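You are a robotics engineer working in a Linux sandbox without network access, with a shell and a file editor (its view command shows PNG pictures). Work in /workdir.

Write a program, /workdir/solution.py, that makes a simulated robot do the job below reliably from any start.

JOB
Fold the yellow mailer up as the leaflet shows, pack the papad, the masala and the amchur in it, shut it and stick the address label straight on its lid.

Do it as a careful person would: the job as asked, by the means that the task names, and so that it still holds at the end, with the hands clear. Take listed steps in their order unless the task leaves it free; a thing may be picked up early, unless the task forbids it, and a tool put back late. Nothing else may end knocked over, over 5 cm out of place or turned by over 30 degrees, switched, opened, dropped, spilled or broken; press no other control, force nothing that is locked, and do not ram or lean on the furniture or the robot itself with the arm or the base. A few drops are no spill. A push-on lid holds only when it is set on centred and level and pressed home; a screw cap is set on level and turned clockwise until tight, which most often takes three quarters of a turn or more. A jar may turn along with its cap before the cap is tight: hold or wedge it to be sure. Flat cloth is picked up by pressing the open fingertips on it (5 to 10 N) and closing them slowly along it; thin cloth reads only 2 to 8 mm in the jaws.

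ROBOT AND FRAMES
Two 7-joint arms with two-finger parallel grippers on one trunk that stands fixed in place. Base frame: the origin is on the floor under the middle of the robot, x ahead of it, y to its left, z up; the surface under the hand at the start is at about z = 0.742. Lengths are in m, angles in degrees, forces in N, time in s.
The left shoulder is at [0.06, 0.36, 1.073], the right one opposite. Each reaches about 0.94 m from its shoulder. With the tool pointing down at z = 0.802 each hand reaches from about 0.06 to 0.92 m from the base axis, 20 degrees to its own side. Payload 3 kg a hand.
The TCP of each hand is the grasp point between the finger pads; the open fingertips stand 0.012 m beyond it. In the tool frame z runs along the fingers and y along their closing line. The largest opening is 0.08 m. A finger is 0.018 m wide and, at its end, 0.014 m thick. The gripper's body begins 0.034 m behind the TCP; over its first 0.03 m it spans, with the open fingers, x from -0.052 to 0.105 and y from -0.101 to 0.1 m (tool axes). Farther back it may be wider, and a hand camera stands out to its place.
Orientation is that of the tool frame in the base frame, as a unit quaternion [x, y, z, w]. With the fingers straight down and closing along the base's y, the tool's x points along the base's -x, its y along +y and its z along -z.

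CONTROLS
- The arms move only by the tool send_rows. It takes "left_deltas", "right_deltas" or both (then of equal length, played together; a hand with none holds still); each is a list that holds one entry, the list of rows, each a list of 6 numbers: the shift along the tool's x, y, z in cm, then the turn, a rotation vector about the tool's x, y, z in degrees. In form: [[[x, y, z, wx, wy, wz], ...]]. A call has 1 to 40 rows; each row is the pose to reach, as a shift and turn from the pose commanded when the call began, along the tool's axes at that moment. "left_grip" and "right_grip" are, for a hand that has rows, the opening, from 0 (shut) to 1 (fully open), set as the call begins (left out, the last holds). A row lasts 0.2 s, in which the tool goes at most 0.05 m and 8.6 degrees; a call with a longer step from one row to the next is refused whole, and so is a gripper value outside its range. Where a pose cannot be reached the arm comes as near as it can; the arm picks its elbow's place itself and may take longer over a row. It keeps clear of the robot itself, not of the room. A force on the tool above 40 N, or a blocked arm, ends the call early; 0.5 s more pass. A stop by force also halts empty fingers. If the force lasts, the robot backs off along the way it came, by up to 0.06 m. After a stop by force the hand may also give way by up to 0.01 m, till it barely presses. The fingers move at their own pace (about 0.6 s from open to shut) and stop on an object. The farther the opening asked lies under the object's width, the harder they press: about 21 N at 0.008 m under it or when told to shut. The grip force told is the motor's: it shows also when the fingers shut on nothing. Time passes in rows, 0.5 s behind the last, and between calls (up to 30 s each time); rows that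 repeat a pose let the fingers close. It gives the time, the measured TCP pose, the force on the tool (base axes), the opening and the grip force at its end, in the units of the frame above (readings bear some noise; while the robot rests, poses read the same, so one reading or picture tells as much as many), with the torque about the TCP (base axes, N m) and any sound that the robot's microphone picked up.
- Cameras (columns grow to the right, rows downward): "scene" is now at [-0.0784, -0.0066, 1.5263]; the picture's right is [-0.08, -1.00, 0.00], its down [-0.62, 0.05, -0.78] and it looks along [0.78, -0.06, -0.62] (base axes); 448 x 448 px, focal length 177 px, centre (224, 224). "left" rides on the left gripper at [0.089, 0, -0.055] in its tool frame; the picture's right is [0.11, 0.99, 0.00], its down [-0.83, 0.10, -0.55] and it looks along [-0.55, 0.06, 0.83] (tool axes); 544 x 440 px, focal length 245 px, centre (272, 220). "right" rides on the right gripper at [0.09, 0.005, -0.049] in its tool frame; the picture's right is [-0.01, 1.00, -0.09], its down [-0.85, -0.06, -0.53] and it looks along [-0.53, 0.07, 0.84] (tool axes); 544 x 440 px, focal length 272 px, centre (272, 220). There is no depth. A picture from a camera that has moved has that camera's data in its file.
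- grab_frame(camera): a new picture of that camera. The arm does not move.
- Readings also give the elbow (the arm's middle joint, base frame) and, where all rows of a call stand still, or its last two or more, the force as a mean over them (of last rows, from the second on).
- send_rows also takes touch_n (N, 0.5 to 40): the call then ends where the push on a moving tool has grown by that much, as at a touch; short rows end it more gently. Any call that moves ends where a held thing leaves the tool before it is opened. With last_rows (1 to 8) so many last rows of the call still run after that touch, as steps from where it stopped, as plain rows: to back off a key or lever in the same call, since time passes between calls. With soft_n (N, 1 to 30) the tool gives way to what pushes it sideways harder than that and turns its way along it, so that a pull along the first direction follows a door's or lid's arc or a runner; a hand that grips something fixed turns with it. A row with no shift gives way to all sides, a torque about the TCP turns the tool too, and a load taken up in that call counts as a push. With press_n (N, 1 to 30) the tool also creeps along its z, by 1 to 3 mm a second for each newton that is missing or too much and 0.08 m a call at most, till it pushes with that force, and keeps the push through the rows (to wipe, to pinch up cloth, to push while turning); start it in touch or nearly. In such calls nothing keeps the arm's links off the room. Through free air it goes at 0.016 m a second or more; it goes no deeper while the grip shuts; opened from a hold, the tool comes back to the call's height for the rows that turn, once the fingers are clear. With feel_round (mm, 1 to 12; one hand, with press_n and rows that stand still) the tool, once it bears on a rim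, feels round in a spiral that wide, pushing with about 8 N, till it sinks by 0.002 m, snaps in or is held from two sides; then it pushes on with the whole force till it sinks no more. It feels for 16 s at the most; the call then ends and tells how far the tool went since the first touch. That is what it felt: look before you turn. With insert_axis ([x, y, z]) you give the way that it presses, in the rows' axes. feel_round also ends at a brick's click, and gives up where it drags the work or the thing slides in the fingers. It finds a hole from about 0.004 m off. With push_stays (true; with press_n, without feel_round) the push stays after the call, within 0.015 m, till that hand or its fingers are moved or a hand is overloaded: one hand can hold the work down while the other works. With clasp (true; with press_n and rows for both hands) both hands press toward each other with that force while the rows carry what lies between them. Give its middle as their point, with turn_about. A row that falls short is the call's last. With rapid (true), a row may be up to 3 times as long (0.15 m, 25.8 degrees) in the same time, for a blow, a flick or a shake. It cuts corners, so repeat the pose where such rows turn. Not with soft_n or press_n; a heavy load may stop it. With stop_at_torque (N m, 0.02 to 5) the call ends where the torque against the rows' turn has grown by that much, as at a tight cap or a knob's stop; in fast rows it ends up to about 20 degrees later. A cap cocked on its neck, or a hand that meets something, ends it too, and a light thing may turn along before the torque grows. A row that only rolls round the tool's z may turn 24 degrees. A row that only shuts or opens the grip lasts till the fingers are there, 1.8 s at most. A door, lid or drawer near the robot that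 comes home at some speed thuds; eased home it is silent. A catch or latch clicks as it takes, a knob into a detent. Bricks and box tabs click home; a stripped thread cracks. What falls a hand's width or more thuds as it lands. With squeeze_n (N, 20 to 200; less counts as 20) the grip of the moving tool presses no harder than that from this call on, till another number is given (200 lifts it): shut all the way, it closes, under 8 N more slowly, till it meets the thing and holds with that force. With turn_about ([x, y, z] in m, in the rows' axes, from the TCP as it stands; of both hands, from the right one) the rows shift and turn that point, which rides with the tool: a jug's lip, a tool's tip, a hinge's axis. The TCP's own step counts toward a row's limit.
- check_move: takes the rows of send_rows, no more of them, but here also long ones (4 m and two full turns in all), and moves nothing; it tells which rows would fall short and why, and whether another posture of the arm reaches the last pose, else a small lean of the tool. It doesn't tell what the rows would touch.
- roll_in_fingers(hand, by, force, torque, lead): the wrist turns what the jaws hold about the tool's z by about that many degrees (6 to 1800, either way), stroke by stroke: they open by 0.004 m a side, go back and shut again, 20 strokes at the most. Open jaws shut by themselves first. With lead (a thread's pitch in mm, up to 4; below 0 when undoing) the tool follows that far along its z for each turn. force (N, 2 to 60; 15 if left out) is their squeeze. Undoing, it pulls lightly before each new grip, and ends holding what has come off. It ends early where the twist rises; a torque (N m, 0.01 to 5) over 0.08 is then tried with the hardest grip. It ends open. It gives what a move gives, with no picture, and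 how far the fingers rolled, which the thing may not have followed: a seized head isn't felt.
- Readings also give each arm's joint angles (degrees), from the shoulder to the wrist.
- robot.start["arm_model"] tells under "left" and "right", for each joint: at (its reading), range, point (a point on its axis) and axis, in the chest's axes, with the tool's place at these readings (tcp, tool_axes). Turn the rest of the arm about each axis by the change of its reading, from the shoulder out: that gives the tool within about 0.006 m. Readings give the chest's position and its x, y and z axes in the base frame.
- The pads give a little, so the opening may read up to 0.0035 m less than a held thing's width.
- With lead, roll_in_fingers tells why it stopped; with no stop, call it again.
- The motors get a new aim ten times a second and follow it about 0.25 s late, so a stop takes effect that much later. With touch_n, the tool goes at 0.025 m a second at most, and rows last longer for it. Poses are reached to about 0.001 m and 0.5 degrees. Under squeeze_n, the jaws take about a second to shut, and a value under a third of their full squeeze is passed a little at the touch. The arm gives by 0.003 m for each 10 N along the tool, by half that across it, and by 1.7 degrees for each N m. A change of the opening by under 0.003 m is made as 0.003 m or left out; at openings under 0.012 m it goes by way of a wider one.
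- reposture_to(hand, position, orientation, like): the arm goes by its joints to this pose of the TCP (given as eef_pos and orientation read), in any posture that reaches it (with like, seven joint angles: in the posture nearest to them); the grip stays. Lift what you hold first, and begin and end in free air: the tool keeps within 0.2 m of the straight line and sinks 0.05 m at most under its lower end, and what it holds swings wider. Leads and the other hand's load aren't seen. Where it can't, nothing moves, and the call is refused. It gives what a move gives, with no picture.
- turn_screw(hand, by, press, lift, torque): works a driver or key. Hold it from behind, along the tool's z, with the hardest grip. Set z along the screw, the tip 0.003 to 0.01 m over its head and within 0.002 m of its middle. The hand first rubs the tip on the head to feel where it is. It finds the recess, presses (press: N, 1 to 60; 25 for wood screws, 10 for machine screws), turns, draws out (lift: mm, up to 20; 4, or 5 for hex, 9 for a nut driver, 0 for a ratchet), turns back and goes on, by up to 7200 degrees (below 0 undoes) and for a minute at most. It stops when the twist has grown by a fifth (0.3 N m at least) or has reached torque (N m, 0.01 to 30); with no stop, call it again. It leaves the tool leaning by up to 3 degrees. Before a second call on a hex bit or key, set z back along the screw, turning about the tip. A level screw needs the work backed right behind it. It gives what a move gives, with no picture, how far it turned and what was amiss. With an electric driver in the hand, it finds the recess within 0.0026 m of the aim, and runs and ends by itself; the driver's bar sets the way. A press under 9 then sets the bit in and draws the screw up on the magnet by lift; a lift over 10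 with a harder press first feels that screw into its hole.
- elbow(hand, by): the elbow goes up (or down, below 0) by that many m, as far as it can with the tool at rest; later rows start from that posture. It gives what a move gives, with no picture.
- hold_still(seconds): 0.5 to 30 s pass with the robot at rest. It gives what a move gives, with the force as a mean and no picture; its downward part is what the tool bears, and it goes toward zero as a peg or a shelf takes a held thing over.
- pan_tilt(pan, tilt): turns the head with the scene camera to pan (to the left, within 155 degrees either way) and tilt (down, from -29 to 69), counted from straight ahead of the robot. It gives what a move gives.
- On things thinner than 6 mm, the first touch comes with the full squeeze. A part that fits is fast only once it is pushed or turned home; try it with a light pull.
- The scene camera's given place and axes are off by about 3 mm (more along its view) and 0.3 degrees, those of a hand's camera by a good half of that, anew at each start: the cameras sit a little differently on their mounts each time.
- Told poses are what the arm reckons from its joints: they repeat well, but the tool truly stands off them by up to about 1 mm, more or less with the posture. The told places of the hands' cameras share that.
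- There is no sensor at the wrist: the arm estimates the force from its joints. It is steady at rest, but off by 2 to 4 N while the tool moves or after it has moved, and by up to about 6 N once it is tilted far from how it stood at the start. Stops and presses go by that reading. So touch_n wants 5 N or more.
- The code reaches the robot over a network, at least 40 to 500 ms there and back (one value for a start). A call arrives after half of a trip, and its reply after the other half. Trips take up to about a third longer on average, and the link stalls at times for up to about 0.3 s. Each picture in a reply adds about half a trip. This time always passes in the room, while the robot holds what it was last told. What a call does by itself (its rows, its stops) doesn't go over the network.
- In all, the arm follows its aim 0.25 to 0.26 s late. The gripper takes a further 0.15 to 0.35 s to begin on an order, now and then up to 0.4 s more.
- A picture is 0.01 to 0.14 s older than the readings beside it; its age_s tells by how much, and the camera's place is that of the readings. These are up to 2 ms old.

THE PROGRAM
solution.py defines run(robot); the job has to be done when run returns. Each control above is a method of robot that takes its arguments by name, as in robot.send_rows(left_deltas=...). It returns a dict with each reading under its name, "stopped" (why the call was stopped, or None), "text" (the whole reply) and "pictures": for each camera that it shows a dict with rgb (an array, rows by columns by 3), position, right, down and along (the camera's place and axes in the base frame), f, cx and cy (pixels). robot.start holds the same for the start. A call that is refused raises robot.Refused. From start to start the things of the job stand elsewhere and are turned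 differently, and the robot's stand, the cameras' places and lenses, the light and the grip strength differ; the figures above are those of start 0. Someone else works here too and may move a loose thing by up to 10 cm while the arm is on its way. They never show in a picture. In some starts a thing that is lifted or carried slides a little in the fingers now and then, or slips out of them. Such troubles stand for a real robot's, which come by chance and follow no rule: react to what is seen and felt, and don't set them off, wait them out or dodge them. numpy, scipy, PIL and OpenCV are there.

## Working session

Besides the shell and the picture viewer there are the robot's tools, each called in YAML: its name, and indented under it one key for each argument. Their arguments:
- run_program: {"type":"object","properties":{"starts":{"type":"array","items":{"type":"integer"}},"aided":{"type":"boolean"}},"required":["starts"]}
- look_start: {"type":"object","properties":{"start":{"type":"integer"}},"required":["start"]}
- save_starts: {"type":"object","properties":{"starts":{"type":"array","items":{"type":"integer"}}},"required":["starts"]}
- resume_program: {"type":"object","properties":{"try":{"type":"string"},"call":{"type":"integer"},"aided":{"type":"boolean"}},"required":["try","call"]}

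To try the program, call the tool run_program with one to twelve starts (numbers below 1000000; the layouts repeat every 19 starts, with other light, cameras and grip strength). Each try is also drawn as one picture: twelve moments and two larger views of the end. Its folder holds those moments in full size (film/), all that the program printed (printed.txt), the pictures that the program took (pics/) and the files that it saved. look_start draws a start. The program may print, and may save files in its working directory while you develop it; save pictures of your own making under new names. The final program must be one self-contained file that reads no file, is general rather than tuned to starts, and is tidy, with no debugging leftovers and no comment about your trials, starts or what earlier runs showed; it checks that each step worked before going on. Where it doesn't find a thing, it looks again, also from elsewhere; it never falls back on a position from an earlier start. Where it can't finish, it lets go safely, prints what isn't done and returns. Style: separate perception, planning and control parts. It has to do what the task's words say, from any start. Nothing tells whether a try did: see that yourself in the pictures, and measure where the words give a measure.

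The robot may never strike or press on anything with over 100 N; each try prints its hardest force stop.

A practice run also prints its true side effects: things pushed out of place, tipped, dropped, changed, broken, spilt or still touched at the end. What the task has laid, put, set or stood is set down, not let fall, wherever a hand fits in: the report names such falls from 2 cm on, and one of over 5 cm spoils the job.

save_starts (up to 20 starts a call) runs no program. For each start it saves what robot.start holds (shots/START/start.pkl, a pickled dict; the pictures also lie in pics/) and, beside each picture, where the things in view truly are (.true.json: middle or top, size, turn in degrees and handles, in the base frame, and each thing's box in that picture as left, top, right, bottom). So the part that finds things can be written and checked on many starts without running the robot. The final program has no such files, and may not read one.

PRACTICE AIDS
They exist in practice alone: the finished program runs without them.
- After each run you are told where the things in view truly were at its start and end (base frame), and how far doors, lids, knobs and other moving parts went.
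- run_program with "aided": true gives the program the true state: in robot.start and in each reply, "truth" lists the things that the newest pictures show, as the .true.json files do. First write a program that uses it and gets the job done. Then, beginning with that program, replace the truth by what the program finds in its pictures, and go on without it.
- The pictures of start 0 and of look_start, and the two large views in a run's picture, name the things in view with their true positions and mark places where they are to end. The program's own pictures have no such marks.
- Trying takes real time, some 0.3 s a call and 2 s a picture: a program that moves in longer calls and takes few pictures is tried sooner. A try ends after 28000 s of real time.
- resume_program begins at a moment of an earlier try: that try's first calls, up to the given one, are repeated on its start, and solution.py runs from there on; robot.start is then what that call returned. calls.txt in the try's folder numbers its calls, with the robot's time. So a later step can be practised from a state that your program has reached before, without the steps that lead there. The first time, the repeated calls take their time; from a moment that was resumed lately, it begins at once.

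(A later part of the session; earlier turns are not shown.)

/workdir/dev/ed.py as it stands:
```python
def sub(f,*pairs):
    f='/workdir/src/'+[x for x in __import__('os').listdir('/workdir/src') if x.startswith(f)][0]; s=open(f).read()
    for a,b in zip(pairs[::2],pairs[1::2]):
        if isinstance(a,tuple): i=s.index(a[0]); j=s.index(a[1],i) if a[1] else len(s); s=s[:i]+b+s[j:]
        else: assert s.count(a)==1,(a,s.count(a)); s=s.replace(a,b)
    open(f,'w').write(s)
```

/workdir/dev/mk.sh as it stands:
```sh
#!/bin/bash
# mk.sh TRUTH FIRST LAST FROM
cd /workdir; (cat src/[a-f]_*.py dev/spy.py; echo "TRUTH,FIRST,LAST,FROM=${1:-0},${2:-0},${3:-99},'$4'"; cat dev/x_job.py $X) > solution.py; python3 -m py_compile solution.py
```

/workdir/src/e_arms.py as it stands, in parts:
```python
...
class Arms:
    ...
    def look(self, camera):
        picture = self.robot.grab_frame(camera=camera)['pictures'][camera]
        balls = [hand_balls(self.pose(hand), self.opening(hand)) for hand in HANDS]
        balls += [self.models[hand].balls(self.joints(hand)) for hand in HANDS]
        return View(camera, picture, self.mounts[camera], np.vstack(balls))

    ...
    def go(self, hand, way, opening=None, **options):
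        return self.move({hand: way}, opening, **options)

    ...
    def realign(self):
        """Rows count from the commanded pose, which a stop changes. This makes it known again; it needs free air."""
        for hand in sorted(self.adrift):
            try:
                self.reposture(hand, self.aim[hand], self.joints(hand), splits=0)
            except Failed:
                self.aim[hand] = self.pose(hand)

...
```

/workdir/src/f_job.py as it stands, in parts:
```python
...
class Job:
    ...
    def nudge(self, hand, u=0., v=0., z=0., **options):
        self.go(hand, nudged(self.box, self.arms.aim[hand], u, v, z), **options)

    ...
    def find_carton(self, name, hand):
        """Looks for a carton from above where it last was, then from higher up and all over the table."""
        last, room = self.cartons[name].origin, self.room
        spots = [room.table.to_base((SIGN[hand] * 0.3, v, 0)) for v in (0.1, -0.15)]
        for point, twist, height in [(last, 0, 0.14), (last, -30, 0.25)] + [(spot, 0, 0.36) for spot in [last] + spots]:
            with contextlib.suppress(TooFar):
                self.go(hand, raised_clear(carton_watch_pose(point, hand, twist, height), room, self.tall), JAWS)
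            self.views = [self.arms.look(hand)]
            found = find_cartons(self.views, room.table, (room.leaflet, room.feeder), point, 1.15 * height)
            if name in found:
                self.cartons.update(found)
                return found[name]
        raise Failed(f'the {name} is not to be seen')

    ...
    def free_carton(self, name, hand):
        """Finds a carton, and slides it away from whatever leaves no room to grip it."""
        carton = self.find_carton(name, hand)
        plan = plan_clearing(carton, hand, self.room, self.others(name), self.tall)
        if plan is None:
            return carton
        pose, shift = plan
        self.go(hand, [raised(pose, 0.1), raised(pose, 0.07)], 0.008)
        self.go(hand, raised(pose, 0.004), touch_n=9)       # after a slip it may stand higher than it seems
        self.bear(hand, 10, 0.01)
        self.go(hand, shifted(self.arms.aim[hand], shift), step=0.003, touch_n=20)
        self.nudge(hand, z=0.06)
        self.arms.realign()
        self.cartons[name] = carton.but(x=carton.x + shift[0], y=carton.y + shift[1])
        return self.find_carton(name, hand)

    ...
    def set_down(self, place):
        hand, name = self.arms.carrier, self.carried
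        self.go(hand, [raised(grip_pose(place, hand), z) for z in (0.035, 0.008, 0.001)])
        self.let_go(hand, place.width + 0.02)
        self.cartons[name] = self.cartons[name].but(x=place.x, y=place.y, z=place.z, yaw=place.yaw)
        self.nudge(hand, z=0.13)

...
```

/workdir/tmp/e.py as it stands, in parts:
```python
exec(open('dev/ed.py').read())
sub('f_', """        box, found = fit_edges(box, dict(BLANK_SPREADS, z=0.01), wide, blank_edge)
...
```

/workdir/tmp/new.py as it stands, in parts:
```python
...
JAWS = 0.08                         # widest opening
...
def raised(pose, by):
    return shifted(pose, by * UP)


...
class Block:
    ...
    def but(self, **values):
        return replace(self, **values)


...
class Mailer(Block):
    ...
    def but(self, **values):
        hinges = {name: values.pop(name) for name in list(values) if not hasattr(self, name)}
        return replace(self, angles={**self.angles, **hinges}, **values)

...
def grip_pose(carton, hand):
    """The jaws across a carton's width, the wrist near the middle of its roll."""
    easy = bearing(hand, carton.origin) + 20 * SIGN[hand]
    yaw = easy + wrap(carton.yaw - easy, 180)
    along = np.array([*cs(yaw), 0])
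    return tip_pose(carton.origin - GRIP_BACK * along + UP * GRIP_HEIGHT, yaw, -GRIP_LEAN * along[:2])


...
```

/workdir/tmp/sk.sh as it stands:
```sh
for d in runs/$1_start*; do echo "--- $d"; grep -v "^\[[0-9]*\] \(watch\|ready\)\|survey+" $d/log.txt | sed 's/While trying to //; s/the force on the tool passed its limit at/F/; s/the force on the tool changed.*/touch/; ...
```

run_program:
  starts: [153,155,156,160,162,149]
  aided: true

```text
start 153: the program ran to its end; ended at 377 s after 236 calls; force stops 0; side effects: none; picture: runs/108_start153/film.png
truly, at the start (base frame, m): yellow mailer middle [0.55, -0.05, 0.743], turned -104.0 degrees; papad middle [0.538, 0.202, 0.75], turned 65.0 degrees; yellow mailer inside top [0.555, -0.051, 0.744], turned -104.0 degrees; masala middle [0.59, 0.313, 0.751], turned -50.0 degrees; amchur middle [0.7, 0.273, 0.751], turned 118.0 degrees; address label middle [0.724, -0.361, 0.817], turned -104.0 degrees; yellow mailer right back ear middle [0.606, -0.176, 0.743], turned to 0.0 degrees (shut 90.0, open 0.0); yellow mailer right lid wing middle [0.692, -0.189, 0.743], turned to 0.0 degrees (shut 90.0, open 0.0); yellow mailer right inner wall middle [0.504, -0.233, 0.743], turned to -0.0 degrees (shut 90.0, open 0.0); yellow mailer right wall top middle [0.512, -0.2, 0.743], turned to -0.0 degrees (shut 90.0, open 0.0); label feeder middle [0.768, -0.372, 0.779], turned -104.0 degrees; yellow mailer right outer wall middle [0.521, -0.166, 0.743], turned to -0.0 degrees (shut 90.0, open 0.0); yellow mailer back wall middle [0.634, -0.071, 0.743], turned to -0.0 degrees (shut 90.0, open 0.0); yellow mailer lid middle [0.716, -0.092, 0.743], turned to -0.0 degrees (shut 90.0, open 0.0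); yellow mailer tuck flap middle [0.794, -0.112, 0.743], turned to -0.0 degrees (shut 90.0, open 0.0); yellow mailer right front ear middle [0.442, -0.135, 0.743], turned to -0.0 degrees (shut 90.0, open 0.0)
truly, at the end (base frame, m): yellow mailer middle [0.578, -0.069, 0.743], turned -106.0 degrees; papad middle [0.533, 0.197, 0.75], turned 65.0 degrees; yellow mailer inside top [0.582, -0.07, 0.744], turned -106.0 degrees; masala middle [0.591, 0.313, 0.751], turned 130.0 degrees; address label middle [0.724, -0.361, 0.817], turned -104.0 degrees; yellow mailer left inner wall middle [0.631, 0.112, 0.743], turned to 0.0 degrees (shut 90.0, open 0.0); yellow mailer left front ear middle [0.527, 0.059, 0.743], turned to 0.0 degrees (shut 90.0, open 0.0); yellow mailer left wall top middle [0.621, 0.079, 0.743], turned to -0.1 degrees (shut 90.0, open 0.0); yellow mailer left outer wall middle [0.612, 0.046, 0.743], turned to 0.0 degrees (shut 90.0, open 0.0); yellow mailer left back ear middle [0.69, 0.011, 0.743], turned to 0.0 degrees (shut 90.0, open 0.0); yellow mailer front wall middle [0.495, -0.045, 0.743], turned to 0.1 degrees (shut 90.0, open 0.0); yellow mailer back wall middle [0.661, -0.094, 0.743], turned to -0.1 degrees (shut 90.0, open 0.0); yellow mailer left lid wing middle [0.77, -0.022, 0.743], turned to 0.0 degrees (shut 90.0, open 0.0); yellow mailer right inner wall middle [0.524, -0.251, 0.743], turned to -0.0 degrees (shut 90.0, open 0.0); yellow mailer right front ear middle [0.466, -0.149, 0.743], turned to 0.0 degrees (shut 90.0, open 0.0); yellow mailer right wall top middle [0.534, -0.218, 0.743], turned to -0.0 degrees (shut 90.0, open 0.0)
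truly, parts that move: yellow mailer right back ear turns from 90 (shut) to 0 (open) degrees: 0 at the start, 0 to 0 on the way, 0 at the end; yellow mailer right lid wing turns from 90 (shut) to 0 (open) degrees: 0 at the start, 0 to 0 on the way, 0 at the end; yellow mailer right inner wall turns from 90 (shut) to 0 (open) degrees: -0 at the start, -0 to -0 on the way, -0 at the end; yellow mailer right wall top turns from 90 (shut) to 0 (open) degrees: -0 at the start, -0 to -0 on the way, -0 at the end; yellow mailer right outer wall turns from 90 (shut) to 0 (open) degrees: -0 at the start, -0 to -0 on the way, 0 at the end; yellow mailer back wall turns from 90 (shut) to 0 (open) degrees: -0 at the start, -0.2 to -0 on the way, -0.1 at the end; yellow mailer lid turns from 90 (shut) to 0 (open) degrees: -0 at the start, -0 to 0.1 on the way, 0.1 at the end; yellow mailer tuck flap turns from 90 (shut) to 0 (open) degrees: -0 at the start, -0 to -0 on the way, -0 at the end

start 155: the program ran to its end; ended at 383 s after 203 calls; force stops 0; side effects: none; picture: runs/108_start155/film.png
truly, at the start (base frame, m): yellow mailer middle [0.543, 0.049, 0.739], turned -89.0 degrees; papad middle [0.458, 0.416, 0.747], turned 4.0 degrees; yellow mailer inside top [0.547, 0.049, 0.74], turned -89.0 degrees; masala middle [0.639, 0.458, 0.747], turned 0.0 degrees; amchur middle [0.612, 0.359, 0.747], turned 178.0 degrees; address label middle [0.703, -0.347, 0.813], turned -51.0 degrees; yellow mailer right back ear middle [0.624, -0.058, 0.739], turned to 0.0 degrees (shut 90.0, open 0.0); yellow mailer right inner wall middle [0.546, -0.129, 0.739], turned to -0.0 degrees (shut 90.0, open 0.0); yellow mailer right lid wing middle [0.705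, -0.046, 0.739], turned to 0.0 degrees (shut 90.0, open 0.0); yellow mailer right wall top middle [0.546, -0.098, 0.739], turned to -0.0 degrees (shut 90.0, open 0.0); yellow mailer right outer wall middle [0.545, -0.067, 0.739], turned to -0.0 degrees (shut 90.0, open 0.0); label feeder middle [0.738, -0.319, 0.775], turned -51.0 degrees; yellow mailer back wall middle [0.624, 0.05, 0.739], turned to -0.0 degrees (shut 90.0, open 0.0); yellow mailer lid middle [0.703, 0.052, 0.739], turned to -0.0 degrees (shut 90.0, open 0.0); yellow mailer right front ear middle [0.466, -0.06, 0.739], turned to -0.0 degrees (shut 90.0, open 0.0); yellow mailer left inner wall middle [0.54, 0.227, 0.739], turned to -0.0 degrees (shut 90.0, open 0.0)
truly, at the end (base frame, m): yellow mailer middle [0.543, 0.049, 0.739], turned -89.0 degrees; papad middle [0.488, 0.442, 0.747], turned 4.0 degrees; yellow mailer inside top [0.547, 0.049, 0.741], turned -89.0 degrees; masala middle [0.652, 0.457, 0.747], turned 1.0 degrees; amchur middle [0.612, 0.338, 0.747], turned 161.0 degrees; address label middle [0.703, -0.347, 0.813], turned -51.0 degrees; yellow mailer left inner wall middle [0.54, 0.227, 0.739], turned to -0.0 degrees (shut 90.0, open 0.0); yellow mailer left wall top middle [0.541, 0.197, 0.739], turned to -0.0 degrees (shut 90.0, open 0.0); yellow mailer left outer wall middle [0.541, 0.166, 0.739], turned to 0.0 degrees (shut 90.0, open 0.0); yellow mailer left front ear middle [0.462, 0.156, 0.739], turned to 0.0 degrees (shut 90.0, open 0.0); yellow mailer left back ear middle [0.621, 0.158, 0.739], turned to 0.0 degrees (shut 90.0, open 0.0); yellow mailer left lid wing middle [0.702, 0.149, 0.739], turned to 0.0 degrees (shut 90.0, open 0.0); yellow mailer front wall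 middle [0.463, 0.048, 0.739], turned to 0.0 degrees (shut 90.0, open 0.0); label feeder middle [0.738, -0.319, 0.775], turned -51.0 degrees; yellow mailer back wall middle [0.624, 0.05, 0.739], turned to -0.0 degrees (shut 90.0, open 0.0)
truly, parts that move: yellow mailer right back ear turns from 90 (shut) to 0 (open) degrees: 0 at the start, 0 to 0 on the way, 0 at the end; yellow mailer right inner wall turns from 90 (shut) to 0 (open) degrees: -0 at the start, -0 to -0 on the way, -0 at the end; yellow mailer right lid wing turns from 90 (shut) to 0 (open) degrees: 0 at the start, 0 to 0 on the way, 0 at the end; yellow mailer right wall top turns from 90 (shut) to 0 (open) degrees: -0 at the start, -0 to -0 on the way, -0 at the end; yellow mailer right outer wall turns from 90 (shut) to 0 (open) degrees: -0 at the start, -0 to -0 on the way, 0 at the end; yellow mailer back wall turns from 90 (shut) to 0 (open) degrees: -0 at the start, -0 to -0 on the way, -0 at the end; yellow mailer lid turns from 90 (shut) to 0 (open) degrees: -0 at the start, -0 to -0 on the way, 0 at the end; yellow mailer right front ear turns from 90 (shut) to 0 (open) degrees: -0 at the start, -0 to -0 on the way, 0 at the end

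start 156: the program ran to its end; ended at 429 s after 253 calls; force stops 2, the hardest at 72 N; side effects: none; picture: runs/108_start156/film.png
truly, at the start (base frame, m): yellow mailer middle [0.449, -0.037, 0.738], turned -79.0 degrees; papad middle [0.577, 0.329, 0.745], turned -80.0 degrees; yellow mailer inside top [0.454, -0.036, 0.739], turned -79.0 degrees; masala middle [0.659, 0.22, 0.747], turned -43.0 degrees; amchur middle [0.477, 0.308, 0.747], turned 34.0 degrees; address label middle [0.526, -0.348, 0.812], turned -70.0 degrees; yellow mailer right lid wing middle [0.639, -0.111, 0.738], turned to 0.0 degrees (shut 90.0, open 0.0); yellow mailer right back ear middle [0.555, -0.135, 0.738], turned to 0.0 degrees (shut 90.0, open 0.0); label feeder middle [0.569, -0.333, 0.774], turned -70.0 degrees; yellow mailer left inner wall middle [0.412, 0.158, 0.738], turned to -0.0 degrees (shut 90.0, open 0.0); yellow mailer left back ear middle [0.51, 0.094, 0.738], turned to 0.0 degrees (shut 90.0, open 0.0); yellow mailer right wall top middle [0.481, -0.198, 0.738], turned to -0.0 degrees (shut 90.0, open 0.0); yellow mailer left lid wing middle [0.597, 0.103, 0.738], turned to 0.0 degrees (shut 90.0, open 0.0); yellow mailer left wall top middle [0.418, 0.124, 0.738], turned to -0.0 degrees (shut 90.0, open 0.0); yellow mailer right outer wall middle [0.474, -0.163, 0.738], turned to -0.0 degrees (shut 90.0, open 0.0); yellow mailer right inner wall middle [0.487, -0.232, 0.738], turned to -0.0 degrees (shut 90.0, open 0.0)
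truly, at the end (base frame, m): 
truly, parts that move: yellow mailer right lid wing turns from 90 (shut) to 0 (open) degrees: 0 at the start, 0 to 0 on the way, 0 at the end; yellow mailer right back ear turns from 90 (shut) to 0 (open) degrees: 0 at the start, 0 to 0 on the way, 0 at the end; yellow mailer left inner wall turns from 90 (shut) to 0 (open) degrees: -0 at the start, -0 to -0 on the way, -0 at the end; yellow mailer left back ear turns from 90 (shut) to 0 (open) degrees: 0 at the start, 0 to 0 on the way, 0 at the end; yellow mailer right wall top turns from 90 (shut) to 0 (open) degrees: -0 at the start, -0 to -0 on the way, -0 at the end; yellow mailer left lid wing turns from 90 (shut) to 0 (open) degrees: 0 at the start, 0 to 0 on the way, 0 at the end; yellow mailer left wall top turns from 90 (shut) to 0 (open) degrees: -0 at the start, -0 to -0 on the way, -0 at the end; yellow mailer right outer wall turns from 90 (shut) to 0 (open) degrees: -0 at the start, -0 to -0 on the way, -0 at the end

start 160: the program ran to its end; ended at 340 s after 205 calls; force stops 0; side effects: none; picture: runs/108_start160/film.png
truly, at the start (base frame, m): yellow mailer middle [0.551, 0.026, 0.733], turned -74.0 degrees; papad middle [0.637, 0.236, 0.741], turned -68.0 degrees; yellow mailer inside top [0.555, 0.027, 0.735], turned -74.0 degrees; masala middle [0.648, 0.404, 0.742], turned 126.0 degrees; amchur middle [0.548, 0.358, 0.742], turned -1.0 degrees; address label middle [0.659, -0.322, 0.807], turned -44.0 degrees; label feeder middle [0.691, -0.289, 0.769], turned -44.0 degrees; yellow mailer right inner wall middle [0.599, -0.138, 0.733], turned to -0.0 degrees (shut 90.0, open 0.0); yellow mailer right wall top middle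 [0.591, -0.109, 0.733], turned to -0.0 degrees (shut 90.0, open 0.0); yellow mailer right outer wall middle [0.582, -0.08, 0.733], turned to -0.0 degrees (shut 90.0, open 0.0); yellow mailer right back ear middle [0.657, -0.049, 0.733], turned to 0.0 degrees (shut 90.0, open 0.0); yellow mailer left inner wall middle [0.502, 0.19, 0.733], turned to -0.0 degrees (shut 90.0, open 0.0); yellow mailer left back ear middle [0.599, 0.146, 0.733], turned to 0.0 degrees (shut 90.0, open 0.0); yellow mailer right front ear middle [0.503, -0.095, 0.733], turned to -0.0 degrees (shut 90.0, open 0.0); yellow mailer left wall top middle [0.511, 0.161, 0.733], turned to -0.0 degrees (shut 90.0, open 0.0); yellow mailer left lid wing middle [0.68, 0.159, 0.733], turned to 0.0 degrees (shut 90.0, open 0.0)
truly, at the end (base frame, m): yellow mailer middle [0.551, 0.026, 0.733], turned -74.0 degrees; papad middle [0.638, 0.235, 0.741], turned -68.0 degrees; yellow mailer inside top [0.555, 0.027, 0.735], turned -74.0 degrees; masala middle [0.649, 0.405, 0.742], turned 126.0 degrees; amchur middle [0.545, 0.358, 0.742], turned -3.0 degrees; address label middle [0.659, -0.322, 0.807], turned -44.0 degrees; yellow mailer left lid wing middle [0.68, 0.159, 0.733], turned to 0.0 degrees (shut 90.0, open 0.0); yellow mailer left back ear middle [0.599, 0.146, 0.733], turned to 0.0 degrees (shut 90.0, open 0.0); yellow mailer left inner wall middle [0.502, 0.19, 0.733], turned to -0.0 degrees (shut 90.0, open 0.0); yellow mailer left wall top middle [0.511, 0.161, 0.733], turned to -0.0 degrees (shut 90.0, open 0.0); yellow mailer left outer wall middle [0.52, 0.131, 0.733], turned to 0.0 degrees (shut 90.0, open 0.0); yellow mailer lid middle [0.706, 0.071, 0.733], turned to 0.0 degrees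 (shut 90.0, open 0.0); yellow mailer back wall middle [0.629, 0.049, 0.733], turned to -0.0 degrees (shut 90.0, open 0.0); yellow mailer tuck flap middle [0.779, 0.093, 0.733], turned to -0.0 degrees (shut 90.0, open 0.0); yellow mailer left front ear middle [0.445, 0.101, 0.733], turned to 0.0 degrees (shut 90.0, open 0.0); mailer leaflet middle [0.927, 0.16, 0.864], turned -83.0 degrees
truly, parts that move: yellow mailer right inner wall turns from 90 (shut) to 0 (open) degrees: -0 at the start, -0 to -0 on the way, -0 at the end; yellow mailer right wall top turns from 90 (shut) to 0 (open) degrees: -0 at the start, -0 to -0 on the way, -0 at the end; yellow mailer right outer wall turns from 90 (shut) to 0 (open) degrees: -0 at the start, -0 to -0 on the way, 0 at the end; yellow mailer right back ear turns from 90 (shut) to 0 (open) degrees: 0 at the start, 0 to 0 on the way, 0 at the end; yellow mailer left inner wall turns from 90 (shut) to 0 (open) degrees: -0 at the start, -0 to -0 on the way, -0 at the end; yellow mailer left back ear turns from 90 (shut) to 0 (open) degrees: 0 at the start, 0 to 0 on the way, 0 at the end; yellow mailer right front ear turns from 90 (shut) to 0 (open) degrees: -0 at the start, -0 to -0 on the way, 0 at the end; yellow mailer left wall top turns from 90 (shut) to 0 (open) degrees: -0 at the start, -0 to -0 on the way, -0 at the end

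start 162: the program ran to its end; ended at 530 s after 312 calls; force stops 0; side effects: none; picture: runs/108_start162/film.png
truly, at the start (base frame, m): yellow mailer middle [0.453, -0.186, 0.732], turned -55.0 degrees; papad middle [0.606, 0.092, 0.739], turned 74.0 degrees; yellow mailer inside top [0.457, -0.184, 0.734], turned -55.0 degrees; masala middle [0.515, 0.133, 0.741], turned -119.0 degrees; amchur middle [0.669, 0.17, 0.741], turned 61.0 degrees; address label middle [0.511, -0.513, 0.806], turned -91.0 degrees; yellow mailer left lid wing middle [0.536, -0.011, 0.732], turned to 0.0 degrees (shut 90.0, open 0.0); yellow mailer right outer wall middle [0.52, -0.281, 0.732], turned to -0.0 degrees (shut 90.0, open 0.0); yellow mailer right front ear middle [0.446, -0.32, 0.732], turned to -0.0 degrees (shut 90.0, open 0.0); yellow mailer right wall top middle [0.539, -0.308, 0.732], turned to -0.0 degrees (shut 90.0, open 0.0); yellow mailer tuck flap middle [0.656, -0.043, 0.732], turned to -0.0 degrees (shut 90.0, open 0.0); yellow mailer right inner wall middle [0.558, -0.335, 0.732], turned to -0.0 degrees (shut 90.0, open 0.0); yellow mailer front wall middle [0.384, -0.235, 0.732], turned to 0.0 degrees (shut 90.0, open 0.0); yellow mailer right back ear middle [0.582, -0.224, 0.732], turned to 0.0 degrees (shut 90.0, open 0.0); yellow mailer left back ear middle [0.461, -0.052, 0.732], turned to 0.0 degrees (shut 90.0, open 0.0); yellow mailer lid middle [0.591, -0.089, 0.732], turned to -0.0 degrees (shut 90.0, open 0.0)
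truly, at the end (base frame, m): yellow mailer middle [0.425, -0.174, 0.732], turned -54.0 degrees; papad middle [0.582, 0.073, 0.739], turned 67.0 degrees; yellow mailer inside top [0.428, -0.172, 0.734], turned -54.0 degrees; masala middle [0.526, 0.163, 0.741], turned -112.0 degrees; amchur middle [0.671, 0.171, 0.741], turned 61.0 degrees; address label middle [0.511, -0.513, 0.806], turned -91.0 degrees; yellow mailer left lid wing middle [0.505, 0.002, 0.732], turned to -0.1 degrees (shut 90.0, open 0.0); yellow mailer tuck flap middle [0.626, -0.03, 0.732], turned to 0.0 degrees (shut 90.0, open 0.0); yellow mailer lid middle [0.561, -0.076, 0.732], turned to -0.1 degrees (shut 90.0, open 0.0); yellow mailer left back ear middle [0.431, -0.04, 0.732], turned to 0.0 degrees (shut 90.0, open 0.0); label feeder middle [0.556, -0.514, 0.768], turned -91.0 degrees; yellow mailer back wall middle [0.494, -0.125, 0.732], turned to 0.1 degrees (shut 90.0, open 0.0); yellow mailer right lid wing middle [0.618, -0.154, 0.732], turned to 0.0 degrees (shut 90.0, open 0.0); yellow mailer left outer wall middle [0.357, -0.081, 0.732], turned to 0.0 degrees (shut 90.0, open 0.0); yellow mailer left wall top middle [0.338, -0.053, 0.732], turned to -0.0 degrees (shut 90.0, open 0.0); yellow mailer right front ear middle [0.419, -0.308, 0.732], turned to 0.0 degrees (shut 90.0, open 0.0)
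truly, parts that move: yellow mailer left lid wing turns from 90 (shut) to 0 (open) degrees: 0 at the start, -0.3 to 0 on the way, -0.1 at the end; yellow mailer right outer wall turns from 90 (shut) to 0 (open) degrees: -0 at the start, -0 to -0 on the way, 0 at the end; yellow mailer right front ear turns from 90 (shut) to 0 (open) degrees: -0 at the start, -0 to -0 on the way, 0 at the end; yellow mailer right wall top turns from 90 (shut) to 0 (open) degrees: -0 at the start, -0 to -0 on the way, -0 at the end; yellow mailer tuck flap turns from 90 (shut) to 0 (open) degrees: -0 at the start, -0 to -0 on the way, 0 at the end; yellow mailer right inner wall turns from 90 (shut) to 0 (open) degrees: -0 at the start, -0 to -0 on the way, -0 at the end; yellow mailer front wall turns from 90 (shut) to 0 (open) degrees: 0 at the start, 0 to 0 on the way, 0 at the end; yellow mailer right back ear turns from 90 (shut) to 0 (open) degrees: 0 at the start, 0 to 0 on the way, 0 at the end

start 149: the program ran to its end; ended at 390 s after 236 calls; force stops 0; side effects: none; picture: runs/108_start149/film.png
truly, at the start (base frame, m): yellow mailer middle [0.62, 0.015, 0.743], turned -120.0 degrees; papad middle [0.605, 0.407, 0.75], turned 152.0 degrees; yellow mailer inside top [0.624, 0.012, 0.745], turned -120.0 degrees; masala middle [0.72, 0.282, 0.751], turned 67.0 degrees; amchur middle [0.557, 0.223, 0.752], turned 109.0 degrees; address label middle [0.732, -0.323, 0.817], turned -100.0 degrees; yellow mailer right back ear middle [0.641, -0.116, 0.743], turned to 0.0 degrees (shut 90.0, open 0.0); yellow mailer right wall top middle [0.548, -0.109, 0.743], turned to -0.0 degrees (shut 90.0, open 0.0); yellow mailer right outer wall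 middle [0.564, -0.081, 0.743], turned to -0.0 degrees (shut 90.0, open 0.0); yellow mailer right inner wall middle [0.532, -0.136, 0.743], turned to -0.0 degrees (shut 90.0, open 0.0); yellow mailer right lid wing middle [0.72, -0.15, 0.743], turned to 0.0 degrees (shut 90.0, open 0.0); yellow mailer back wall middle [0.694, -0.028, 0.743], turned to -0.0 degrees (shut 90.0, open 0.0); yellow mailer right front ear middle [0.496, -0.032, 0.743], turned to -0.0 degrees (shut 90.0, open 0.0); yellow mailer lid middle [0.766, -0.07, 0.743], turned to -0.0 degrees (shut 90.0, open 0.0); yellow mailer front wall middle [0.547, 0.057, 0.743], turned to 0.0 degrees (shut 90.0, open 0.0); label feeder middle [0.777, -0.33, 0.779], turned -100.0 degrees
truly, at the end (base frame, m): yellow mailer middle [0.636, -0.026, 0.743], turned -120.0 degrees; papad middle [0.608, 0.403, 0.75], turned 151.0 degrees; yellow mailer inside top [0.64, -0.028, 0.745], turned -120.0 degrees; masala middle [0.725, 0.281, 0.751], turned 66.0 degrees; amchur middle [0.572, 0.148, 0.752], turned 109.0 degrees; address label middle [0.732, -0.323, 0.817], turned -100.0 degrees; yellow mailer left front ear middle [0.615, 0.105, 0.743], turned to 0.0 degrees (shut 90.0, open 0.0); yellow mailer left inner wall middle [0.723, 0.126, 0.743], turned to -0.0 degrees (shut 90.0, open 0.0); yellow mailer left wall top middle [0.708, 0.099, 0.743], turned to -0.0 degrees (shut 90.0, open 0.0); yellow mailer left outer wall middle [0.691, 0.071, 0.743], turned to 0.0 degrees (shut 90.0, open 0.0); yellow mailer front wall middle [0.563, 0.016, 0.743], turned to -0.0 degrees (shut 90.0, open 0.0); yellow mailer right inner wall middle [0.549, -0.178, 0.743], turned to -0.0 degrees (shut 90.0, open 0.0); yellow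 mailer left back ear middle [0.76, 0.022, 0.743], turned to 0.0 degrees (shut 90.0, open 0.0)
truly, parts that move: yellow mailer right back ear turns from 90 (shut) to 0 (open) degrees: 0 at the start, 0 to 0 on the way, 0 at the end; yellow mailer right wall top turns from 90 (shut) to 0 (open) degrees: -0 at the start, -0 to -0 on the way, -0 at the end; yellow mailer right outer wall turns from 90 (shut) to 0 (open) degrees: -0 at the start, -0 to -0 on the way, -0 at the end; yellow mailer right inner wall turns from 90 (shut) to 0 (open) degrees: -0 at the start, -0 to -0 on the way, -0 at the end; yellow mailer right lid wing turns from 90 (shut) to 0 (open) degrees: 0 at the start, 0 to 0 on the way, 0 at the end; yellow mailer back wall turns from 90 (shut) to 0 (open) degrees: -0 at the start, -0 to -0 on the way, -0 at the end; yellow mailer right front ear turns from 90 (shut) to 0 (open) degrees: -0 at the start, -0 to -0 on the way, 0 at the end; yellow mailer lid turns from 90 (shut) to 0 (open) degrees: -0 at the start, -0 to -0 on the way, 0 at the end
```

```bash
cd /workdir && bash tmp/sk.sh 108 | head -120; grep -n "limit" runs/108_start156/log.txt | head
```

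```text
--- runs/108_start149
== stack papad on amchur 0.008 @ 25
   papad [0.57  0.223 0.77 ] yaw-155.0 tilt0 | amchur [0.556 0.223 0.752] yaw110.0 tilt0
[56] STOP ['free_carton+8', 'measure_carton+2'] in row 5 (left hand): touch
  OK @ 75
== stack amchur on masala 0.013 @ 75
   amchur [0.702 0.274 0.771] yaw-122.0 tilt0 | masala [0.72  0.282 0.751] yaw67.0 tilt0
  OK @ 114
== stack masala on papad 0.026 @ 114
   masala [0.592 0.374 0.764] yaw125.0 tilt20 | papad [0.606 0.405 0.75 ] yaw152.0 tilt0
[143] STOP ['free_carton+8', 'measure_carton+2'] in row 5 (left hand): touch
[157] STOP ['take+6', 'park+2'] in row 3 (left hand): touch
!! unstack: met something beside the masala
  OK @ 187
== stack papad on masala 0.034 @ 187
   papad [0.672 0.302 0.762] yaw120.0 tilt15 | masala [0.72  0.282 0.751] yaw67.0 tilt0
[216] STOP ['free_carton+8', 'measure_carton+2'] in row 5 (left hand): touch
  OK @ 236
--- runs/108_start153
== stack papad on amchur 0.008 @ 26
   papad [0.697 0.271 0.77 ] yaw170.0 tilt0 | amchur [0.701 0.273 0.751] yaw118.0 tilt0
  OK @ 67
== stack amchur on masala 0.013 @ 67
   amchur [0.593 0.328 0.771] yaw67.0 tilt0 | masala [0.59  0.313 0.751] yaw-50.0 tilt0
[96] STOP ['free_carton+8', 'measure_carton+2'] in row 4 (left hand): touch
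[98] STOP ['free_carton+10', 'measure_carton+2'] in row 5 (left hand): touch
  OK @ 115
== stack masala on papad 0.026 @ 115
   masala [0.56  0.167 0.762] yaw58.0 tilt23 | papad [0.536 0.2   0.75 ] yaw65.0 tilt0
[144] STOP ['free_carton+8', 'measure_carton+2'] in row 5 (left hand): touch
[158] STOP ['take+6', 'park+2'] in row 3 (left hand): touch
!! unstack: met something beside the masala
  OK @ 187
== stack papad on masala 0.034 @ 187
   papad [0.565 0.268 0.75 ] yaw140.0 tilt0 | masala [0.591 0.313 0.751] yaw130.0 tilt0
  OK @ 236
--- runs/108_start155
== stack papad on amchur 0.008 @ 26
   papad [0.617 0.368 0.766] yaw27.0 tilt0 | amchur [0.612 0.359 0.747] yaw178.0 tilt0
  OK @ 67
== stack amchur on masala 0.013 @ 67
   amchur [0.628 0.445 0.767] yaw-171.0 tilt0 | masala [0.639 0.458 0.747] yaw0.0 tilt0
  OK @ 106
== stack masala on papad 0.026 @ 106
   masala [0.459 0.447 0.762] yaw54.0 tilt24 | papad [0.459 0.416 0.747] yaw4.0 tilt0
  OK @ 154
== stack papad on masala 0.034 @ 154
   papad [0.636 0.421 0.761] yaw41.0 tilt20 | masala [0.64  0.457 0.747] yaw0.0 tilt0
[183] STOP ['free_carton+8', 'measure_carton+2'] in row 5 (left hand): touch
  OK @ 203
--- runs/108_start156
== stack papad on amchur 0.008 @ 26
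   papad [0.477 0.295 0.766] yaw-63.0 tilt0 | amchur [0.477 0.308 0.747] yaw34.0 tilt0
  OK @ 67
== stack amchur on masala 0.013 @ 67
   amchur [0.65  0.21  0.768] yaw-122.0 tilt0 | masala [0.659 0.22  0.747] yaw-43.0 tilt0
[97] STOP ['free_carton+8', 'measure_carton+2'] in row 4 (left hand): touch
[99] STOP ['free_carton+10', 'measure_carton+2'] in row 4 (left hand): F 40 
  OK @ 117
== stack masala on papad 0.026 @ 117
   masala [0.627 0.328 0.757] yaw-85.0 tilt90 | papad [0.578 0.316 0.745] yaw-80.0 tilt0
[148] STOP ['free_carton+8', 'measure_carton+2'] in row 4 (left hand): touch
[151] STOP ['free_carton+10', 'measure_carton+2'] in row 3 (left hand): touch
[175] STOP ['set_down+2', 'park+3'] in row 12 (left hand): F 72
[189] STOP ['free_carton+8', 'measure_carton+2'] in row 4 (left hand): touch
!! unstack: the masala is not to be seen
!! unstack: the masala is not to be seen
!! unstack: the masala is not to be seen
!! unstack: the masala is not to be seen
FAILED unstack masala [0.629 0.328 0.757] yaw-87.0 tilt90 | papad [0.578 0.316 0.745] yaw-80.0 tilt0
--- runs/108_start160
== stack papad on amchur 0.008 @ 26
   papad [0.556 0.35  0.761] yaw17.0 tilt0 | amchur [0.548 0.358 0.742] yaw-3.0 tilt0
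  OK @ 67
== stack amchur on masala 0.013 @ 67
   amchur [0.629 0.409 0.763] yaw-69.0 tilt0 | masala [0.648 0.404 0.742] yaw126.0 tilt0
  OK @ 106
== stack masala on papad 0.026 @ 106
   masala [0.662 0.247 0.757] yaw-157.0 tilt26 | papad [0.636 0.236 0.741] yaw-68.0 tilt0
[137] STOP ['free_carton+8', 'measure_carton+2'] in row 4 (left hand): touch
  OK @ 157
== stack papad on masala 0.034 @ 157
   papad [0.607 0.388 0.751] yaw-68.0 tilt36 | masala [0.649 0.405 0.742] yaw126.0 tilt0
  OK @ 205
--- runs/108_start162
== stack papad on amchur 0.008 @ 26
   papad [0.662 0.167 0.76 ] yaw135.0 tilt0 | amchur [0.669 0.17  0.741] yaw61.0 tilt0
  OK @ 67
== stack amchur on masala 0.013 @ 67
   amchur [0.534 0.142 0.761] yaw67.0 tilt0 | masala [0.515 0.133 0.741] yaw-119.0 tilt0
[96] STOP ['free_carton+8', 'measure_carton+2'] in row 4 (left hand): touch
!! unstack: the amchur is no longer there
[122] STOP ['free_carton+8', 'measure_carton+2'] in row 4 (left hand): touch
!! unstack: the amchur is no longer there
[144] STOP ['free_carton+8', 'measure_carton+2'] in row 5 (left hand): touch
[158] STOP ['take+6', 'park+2'] in row 3 (left hand): touch
!! unstack: met something beside the amchur
  OK @ 188
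== stack masala on papad 0.026 @ 188
   masala [0.571 0.091 0.754] yaw-42.0 tilt19 | papad [0.604 0.09  0.739] yaw74.0 tilt0
[219] STOP ['free_carton+8', 'measure_carton+2'] in row 5 (left hand): touch
!! unstack: missed the masala
  OK @ 262
== stack papad on masala 0.034 @ 262
   papad [0.571 0.139 0.751] yaw176.0 tilt15 | masala [0.526 0.164 0.741] yaw-112.0 tilt0
[291] STOP ['free_carton+8', 'measure_carton+2'] in row 5 (left hand): touch
  OK @ 312
8:[99] STOP ['free_carton+10', 'measure_carton+2'] in row 4 (left hand): the force on the tool passed its limit at 40 
14:[175] STOP ['set_down+2', 'park+3'] in row 12 (left hand): the force on the tool passed its limit at 72
15:!! While trying to unstack: stopped in row 12 (left hand): the force on the tool passed its limit at 72 N (the readings are from afte
```

```bash
cd /workdir && python3 - <<'EOF'
exec(open('dev/ed.py').read())
sub('f_', """        self.nudge(hand, z=0.06)
        self.arms.realign()
        self.cartons[name] = carton.but(x""", """        self.nudge(hand, z=0.06)
        self.cartons[name] = carton.but(x""",
"""room, self.tall), JAWS)
            self.views = [self.arms.look(hand)]
""", """room, self.tall), JAWS)
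            self.arms.realign()
            self.views = [self.arms.look(hand)]
""",
"""        self.go(hand, [raised(grip_pose(place, hand), z) for z in (0.035, 0.008, 0.001)])
""", """        self.go(hand, raised(grip_pose(place, hand), 0.035))
        self.go(hand, raised(grip_pose(place, hand), 0.001), touch_n=12)
""")
EOF
X=dev/x_stack.py dev/mk.sh 0 0 99 && echo ok
```

```text
ok
```

run_program:
  starts: [156,155,162]
  aided: true

```text
start 156: the program ran to its end; ended at 395 s after 233 calls; force stops 1, the hardest at 46 N; side effects: none; picture: runs/109_start156/film.png
truly, at the start (base frame, m): yellow mailer middle [0.449, -0.037, 0.738], turned -79.0 degrees; papad middle [0.577, 0.329, 0.745], turned -80.0 degrees; yellow mailer inside top [0.454, -0.036, 0.739], turned -79.0 degrees; masala middle [0.659, 0.22, 0.747], turned -43.0 degrees; amchur middle [0.477, 0.308, 0.747], turned 34.0 degrees; address label middle [0.526, -0.348, 0.812], turned -70.0 degrees; yellow mailer right lid wing middle [0.639, -0.111, 0.738], turned to 0.0 degrees (shut 90.0, open 0.0); yellow mailer right back ear middle [0.555, -0.135, 0.738], turned to 0.0 degrees (shut 90.0, open 0.0); label feeder middle [0.569, -0.333, 0.774], turned -70.0 degrees; yellow mailer left inner wall middle [0.412, 0.158, 0.738], turned to -0.0 degrees (shut 90.0, open 0.0); yellow mailer left back ear middle [0.51, 0.094, 0.738], turned to 0.0 degrees (shut 90.0, open 0.0); yellow mailer right wall top middle [0.481, -0.198, 0.738], turned to -0.0 degrees (shut 90.0, open 0.0); yellow mailer left lid wing middle [0.597, 0.103, 0.738], turned to 0.0 degrees (shut 90.0, open 0.0); yellow mailer left wall top middle [0.418, 0.124, 0.738], turned to -0.0 degrees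 (shut 90.0, open 0.0); yellow mailer right outer wall middle [0.474, -0.163, 0.738], turned to -0.0 degrees (shut 90.0, open 0.0); yellow mailer right inner wall middle [0.487, -0.232, 0.738], turned to -0.0 degrees (shut 90.0, open 0.0)
truly, at the end (base frame, m): 
truly, parts that move: yellow mailer right lid wing turns from 90 (shut) to 0 (open) degrees: 0 at the start, 0 to 0 on the way, 0 at the end; yellow mailer right back ear turns from 90 (shut) to 0 (open) degrees: 0 at the start, 0 to 0 on the way, 0 at the end; yellow mailer left inner wall turns from 90 (shut) to 0 (open) degrees: -0 at the start, -0 to -0 on the way, -0 at the end; yellow mailer left back ear turns from 90 (shut) to 0 (open) degrees: 0 at the start, 0 to 0 on the way, 0 at the end; yellow mailer right wall top turns from 90 (shut) to 0 (open) degrees: -0 at the start, -0 to -0 on the way, -0 at the end; yellow mailer left lid wing turns from 90 (shut) to 0 (open) degrees: 0 at the start, 0 to 0 on the way, 0 at the end; yellow mailer left wall top turns from 90 (shut) to 0 (open) degrees: -0 at the start, -0 to -0 on the way, -0 at the end; yellow mailer right outer wall turns from 90 (shut) to 0 (open) degrees: -0 at the start, -0 to -0 on the way, 0 at the end

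start 155: the program ran to its end; ended at 543 s after 286 calls; force stops 1, the hardest at 55 N; side effects: none; picture: runs/109_start155/film.png
truly, at the start (base frame, m): yellow mailer middle [0.543, 0.049, 0.739], turned -89.0 degrees; papad middle [0.458, 0.416, 0.747], turned 4.0 degrees; yellow mailer inside top [0.547, 0.049, 0.74], turned -89.0 degrees; masala middle [0.639, 0.458, 0.747], turned 0.0 degrees; amchur middle [0.612, 0.359, 0.747], turned 178.0 degrees; address label middle [0.703, -0.347, 0.813], turned -51.0 degrees; yellow mailer right back ear middle [0.624, -0.058, 0.739], turned to 0.0 degrees (shut 90.0, open 0.0); yellow mailer right inner wall middle [0.546, -0.129, 0.739], turned to -0.0 degrees (shut 90.0, open 0.0); yellow mailer right lid wing middle [0.705, -0.046, 0.739], turned to 0.0 degrees (shut 90.0, open 0.0); yellow mailer right wall top middle [0.546, -0.098, 0.739], turned to -0.0 degrees (shut 90.0, open 0.0); yellow mailer right outer wall middle [0.545, -0.067, 0.739], turned to -0.0 degrees (shut 90.0, open 0.0); label feeder middle [0.738, -0.319, 0.775], turned -51.0 degrees; yellow mailer back wall middle [0.624, 0.05, 0.739], turned to -0.0 degrees (shut 90.0, open 0.0); yellow mailer lid middle [0.703, 0.052, 0.739], turned to -0.0 degrees (shut 90.0, open 0.0); yellow mailer right front ear middle [0.466, -0.06, 0.739], turned to -0.0 degrees (shut 90.0, open 0.0); yellow mailer left inner wall middle [0.54, 0.227, 0.739], turned to -0.0 degrees (shut 90.0, open 0.0)
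truly, at the end (base frame, m): yellow mailer middle [0.543, 0.049, 0.739], turned -89.0 degrees; papad middle [0.454, 0.42, 0.747], turned 4.0 degrees; yellow mailer inside top [0.547, 0.049, 0.741], turned -89.0 degrees; masala middle [0.645, 0.458, 0.747], turned -1.0 degrees; amchur middle [0.613, 0.342, 0.747], turned 168.0 degrees; address label middle [0.703, -0.347, 0.813], turned -51.0 degrees; yellow mailer left inner wall middle [0.54, 0.227, 0.739], turned to -0.0 degrees (shut 90.0, open 0.0); yellow mailer left wall top middle [0.541, 0.197, 0.739], turned to -0.0 degrees (shut 90.0, open 0.0); yellow mailer left front ear middle [0.462, 0.156, 0.739], turned to 0.0 degrees (shut 90.0, open 0.0); yellow mailer left outer wall middle [0.541, 0.166, 0.739], turned to 0.0 degrees (shut 90.0, open 0.0); yellow mailer left back ear middle [0.621, 0.158, 0.739], turned to 0.0 degrees (shut 90.0, open 0.0); yellow mailer left lid wing middle [0.702, 0.149, 0.739], turned to 0.0 degrees (shut 90.0, open 0.0); yellow mailer front wall middle [0.463, 0.048, 0.739], turned to 0.0 degrees (shut 90.0, open 0.0); label feeder middle [0.738, -0.319, 0.775], turned -51.0 degrees; yellow mailer back wall middle [0.624, 0.05, 0.739], turned to -0.0 degrees (shut 90.0, open 0.0)
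truly, parts that move: yellow mailer right back ear turns from 90 (shut) to 0 (open) degrees: 0 at the start, 0 to 0 on the way, 0 at the end; yellow mailer right inner wall turns from 90 (shut) to 0 (open) degrees: -0 at the start, -0 to -0 on the way, -0 at the end; yellow mailer right lid wing turns from 90 (shut) to 0 (open) degrees: 0 at the start, 0 to 0 on the way, 0 at the end; yellow mailer right wall top turns from 90 (shut) to 0 (open) degrees: -0 at the start, -0 to -0 on the way, -0 at the end; yellow mailer right outer wall turns from 90 (shut) to 0 (open) degrees: -0 at the start, -0 to -0 on the way, 0 at the end; yellow mailer back wall turns from 90 (shut) to 0 (open) degrees: -0 at the start, -0 to -0 on the way, -0 at the end; yellow mailer lid turns from 90 (shut) to 0 (open) degrees: -0 at the start, -0 to -0 on the way, 0 at the end; yellow mailer right front ear turns from 90 (shut) to 0 (open) degrees: -0 at the start, -0 to -0 on the way, 0 at the end

start 162: the program ran to its end; ended at 403 s after 241 calls; force stops 0; side effects: none; picture: runs/109_start162/film.png
truly, at the start (base frame, m): yellow mailer middle [0.453, -0.186, 0.732], turned -55.0 degrees; papad middle [0.606, 0.092, 0.739], turned 74.0 degrees; yellow mailer inside top [0.457, -0.184, 0.734], turned -55.0 degrees; masala middle [0.515, 0.133, 0.741], turned -119.0 degrees; amchur middle [0.669, 0.17, 0.741], turned 61.0 degrees; address label middle [0.511, -0.513, 0.806], turned -91.0 degrees; yellow mailer left lid wing middle [0.536, -0.011, 0.732], turned to 0.0 degrees (shut 90.0, open 0.0); yellow mailer right outer wall middle [0.52, -0.281, 0.732], turned to -0.0 degrees (shut 90.0, open 0.0); yellow mailer right front ear middle [0.446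, -0.32, 0.732], turned to -0.0 degrees (shut 90.0, open 0.0); yellow mailer right wall top middle [0.539, -0.308, 0.732], turned to -0.0 degrees (shut 90.0, open 0.0); yellow mailer tuck flap middle [0.656, -0.043, 0.732], turned to -0.0 degrees (shut 90.0, open 0.0); yellow mailer right inner wall middle [0.558, -0.335, 0.732], turned to -0.0 degrees (shut 90.0, open 0.0); yellow mailer front wall middle [0.384, -0.235, 0.732], turned to 0.0 degrees (shut 90.0, open 0.0); yellow mailer right back ear middle [0.582, -0.224, 0.732], turned to 0.0 degrees (shut 90.0, open 0.0); yellow mailer left back ear middle [0.461, -0.052, 0.732], turned to 0.0 degrees (shut 90.0, open 0.0); yellow mailer lid middle [0.591, -0.089, 0.732], turned to -0.0 degrees (shut 90.0, open 0.0)
truly, at the end (base frame, m): yellow mailer middle [0.426, -0.217, 0.732], turned -55.0 degrees; papad middle [0.588, 0.068, 0.739], turned 76.0 degrees; yellow mailer inside top [0.429, -0.214, 0.734], turned -55.0 degrees; masala middle [0.549, 0.173, 0.741], turned -120.0 degrees; amchur middle [0.67, 0.171, 0.741], turned 61.0 degrees; address label middle [0.511, -0.513, 0.806], turned -91.0 degrees; yellow mailer left lid wing middle [0.507, -0.041, 0.732], turned to -0.0 degrees (shut 90.0, open 0.0); yellow mailer tuck flap middle [0.627, -0.073, 0.732], turned to 0.0 degrees (shut 90.0, open 0.0); yellow mailer lid middle [0.563, -0.119, 0.732], turned to -0.0 degrees (shut 90.0, open 0.0); label feeder middle [0.556, -0.514, 0.768], turned -91.0 degrees; yellow mailer left back ear middle [0.432, -0.083, 0.732], turned to 0.0 degrees (shut 90.0, open 0.0); yellow mailer right front ear middle [0.419, -0.351, 0.732], turned to 0.0 degrees (shut 90.0, open 0.0); yellow mailer back wall middle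 [0.495, -0.168, 0.732], turned to 0.0 degrees (shut 90.0, open 0.0); yellow mailer right lid wing middle [0.618, -0.197, 0.732], turned to 0.0 degrees (shut 90.0, open 0.0); yellow mailer right inner wall middle [0.531, -0.365, 0.732], turned to -0.0 degrees (shut 90.0, open 0.0); yellow mailer right wall top middle [0.512, -0.338, 0.732], turned to -0.0 degrees (shut 90.0, open 0.0)
truly, parts that move: yellow mailer left lid wing turns from 90 (shut) to 0 (open) degrees: 0 at the start, -0.1 to 0 on the way, -0 at the end; yellow mailer right outer wall turns from 90 (shut) to 0 (open) degrees: -0 at the start, -0 to -0 on the way, 0 at the end; yellow mailer right front ear turns from 90 (shut) to 0 (open) degrees: -0 at the start, -0 to -0 on the way, 0 at the end; yellow mailer right wall top turns from 90 (shut) to 0 (open) degrees: -0 at the start, -0 to -0 on the way, -0 at the end; yellow mailer tuck flap turns from 90 (shut) to 0 (open) degrees: -0 at the start, -0 to -0 on the way, 0 at the end; yellow mailer right inner wall turns from 90 (shut) to 0 (open) degrees: -0 at the start, -0 to -0 on the way, -0 at the end; yellow mailer front wall turns from 90 (shut) to 0 (open) degrees: 0 at the start, 0 to 0 on the way, 0 at the end; yellow mailer right back ear turns from 90 (shut) to 0 (open) degrees: 0 at the start, 0 to 0 on the way, 0 at the end
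```

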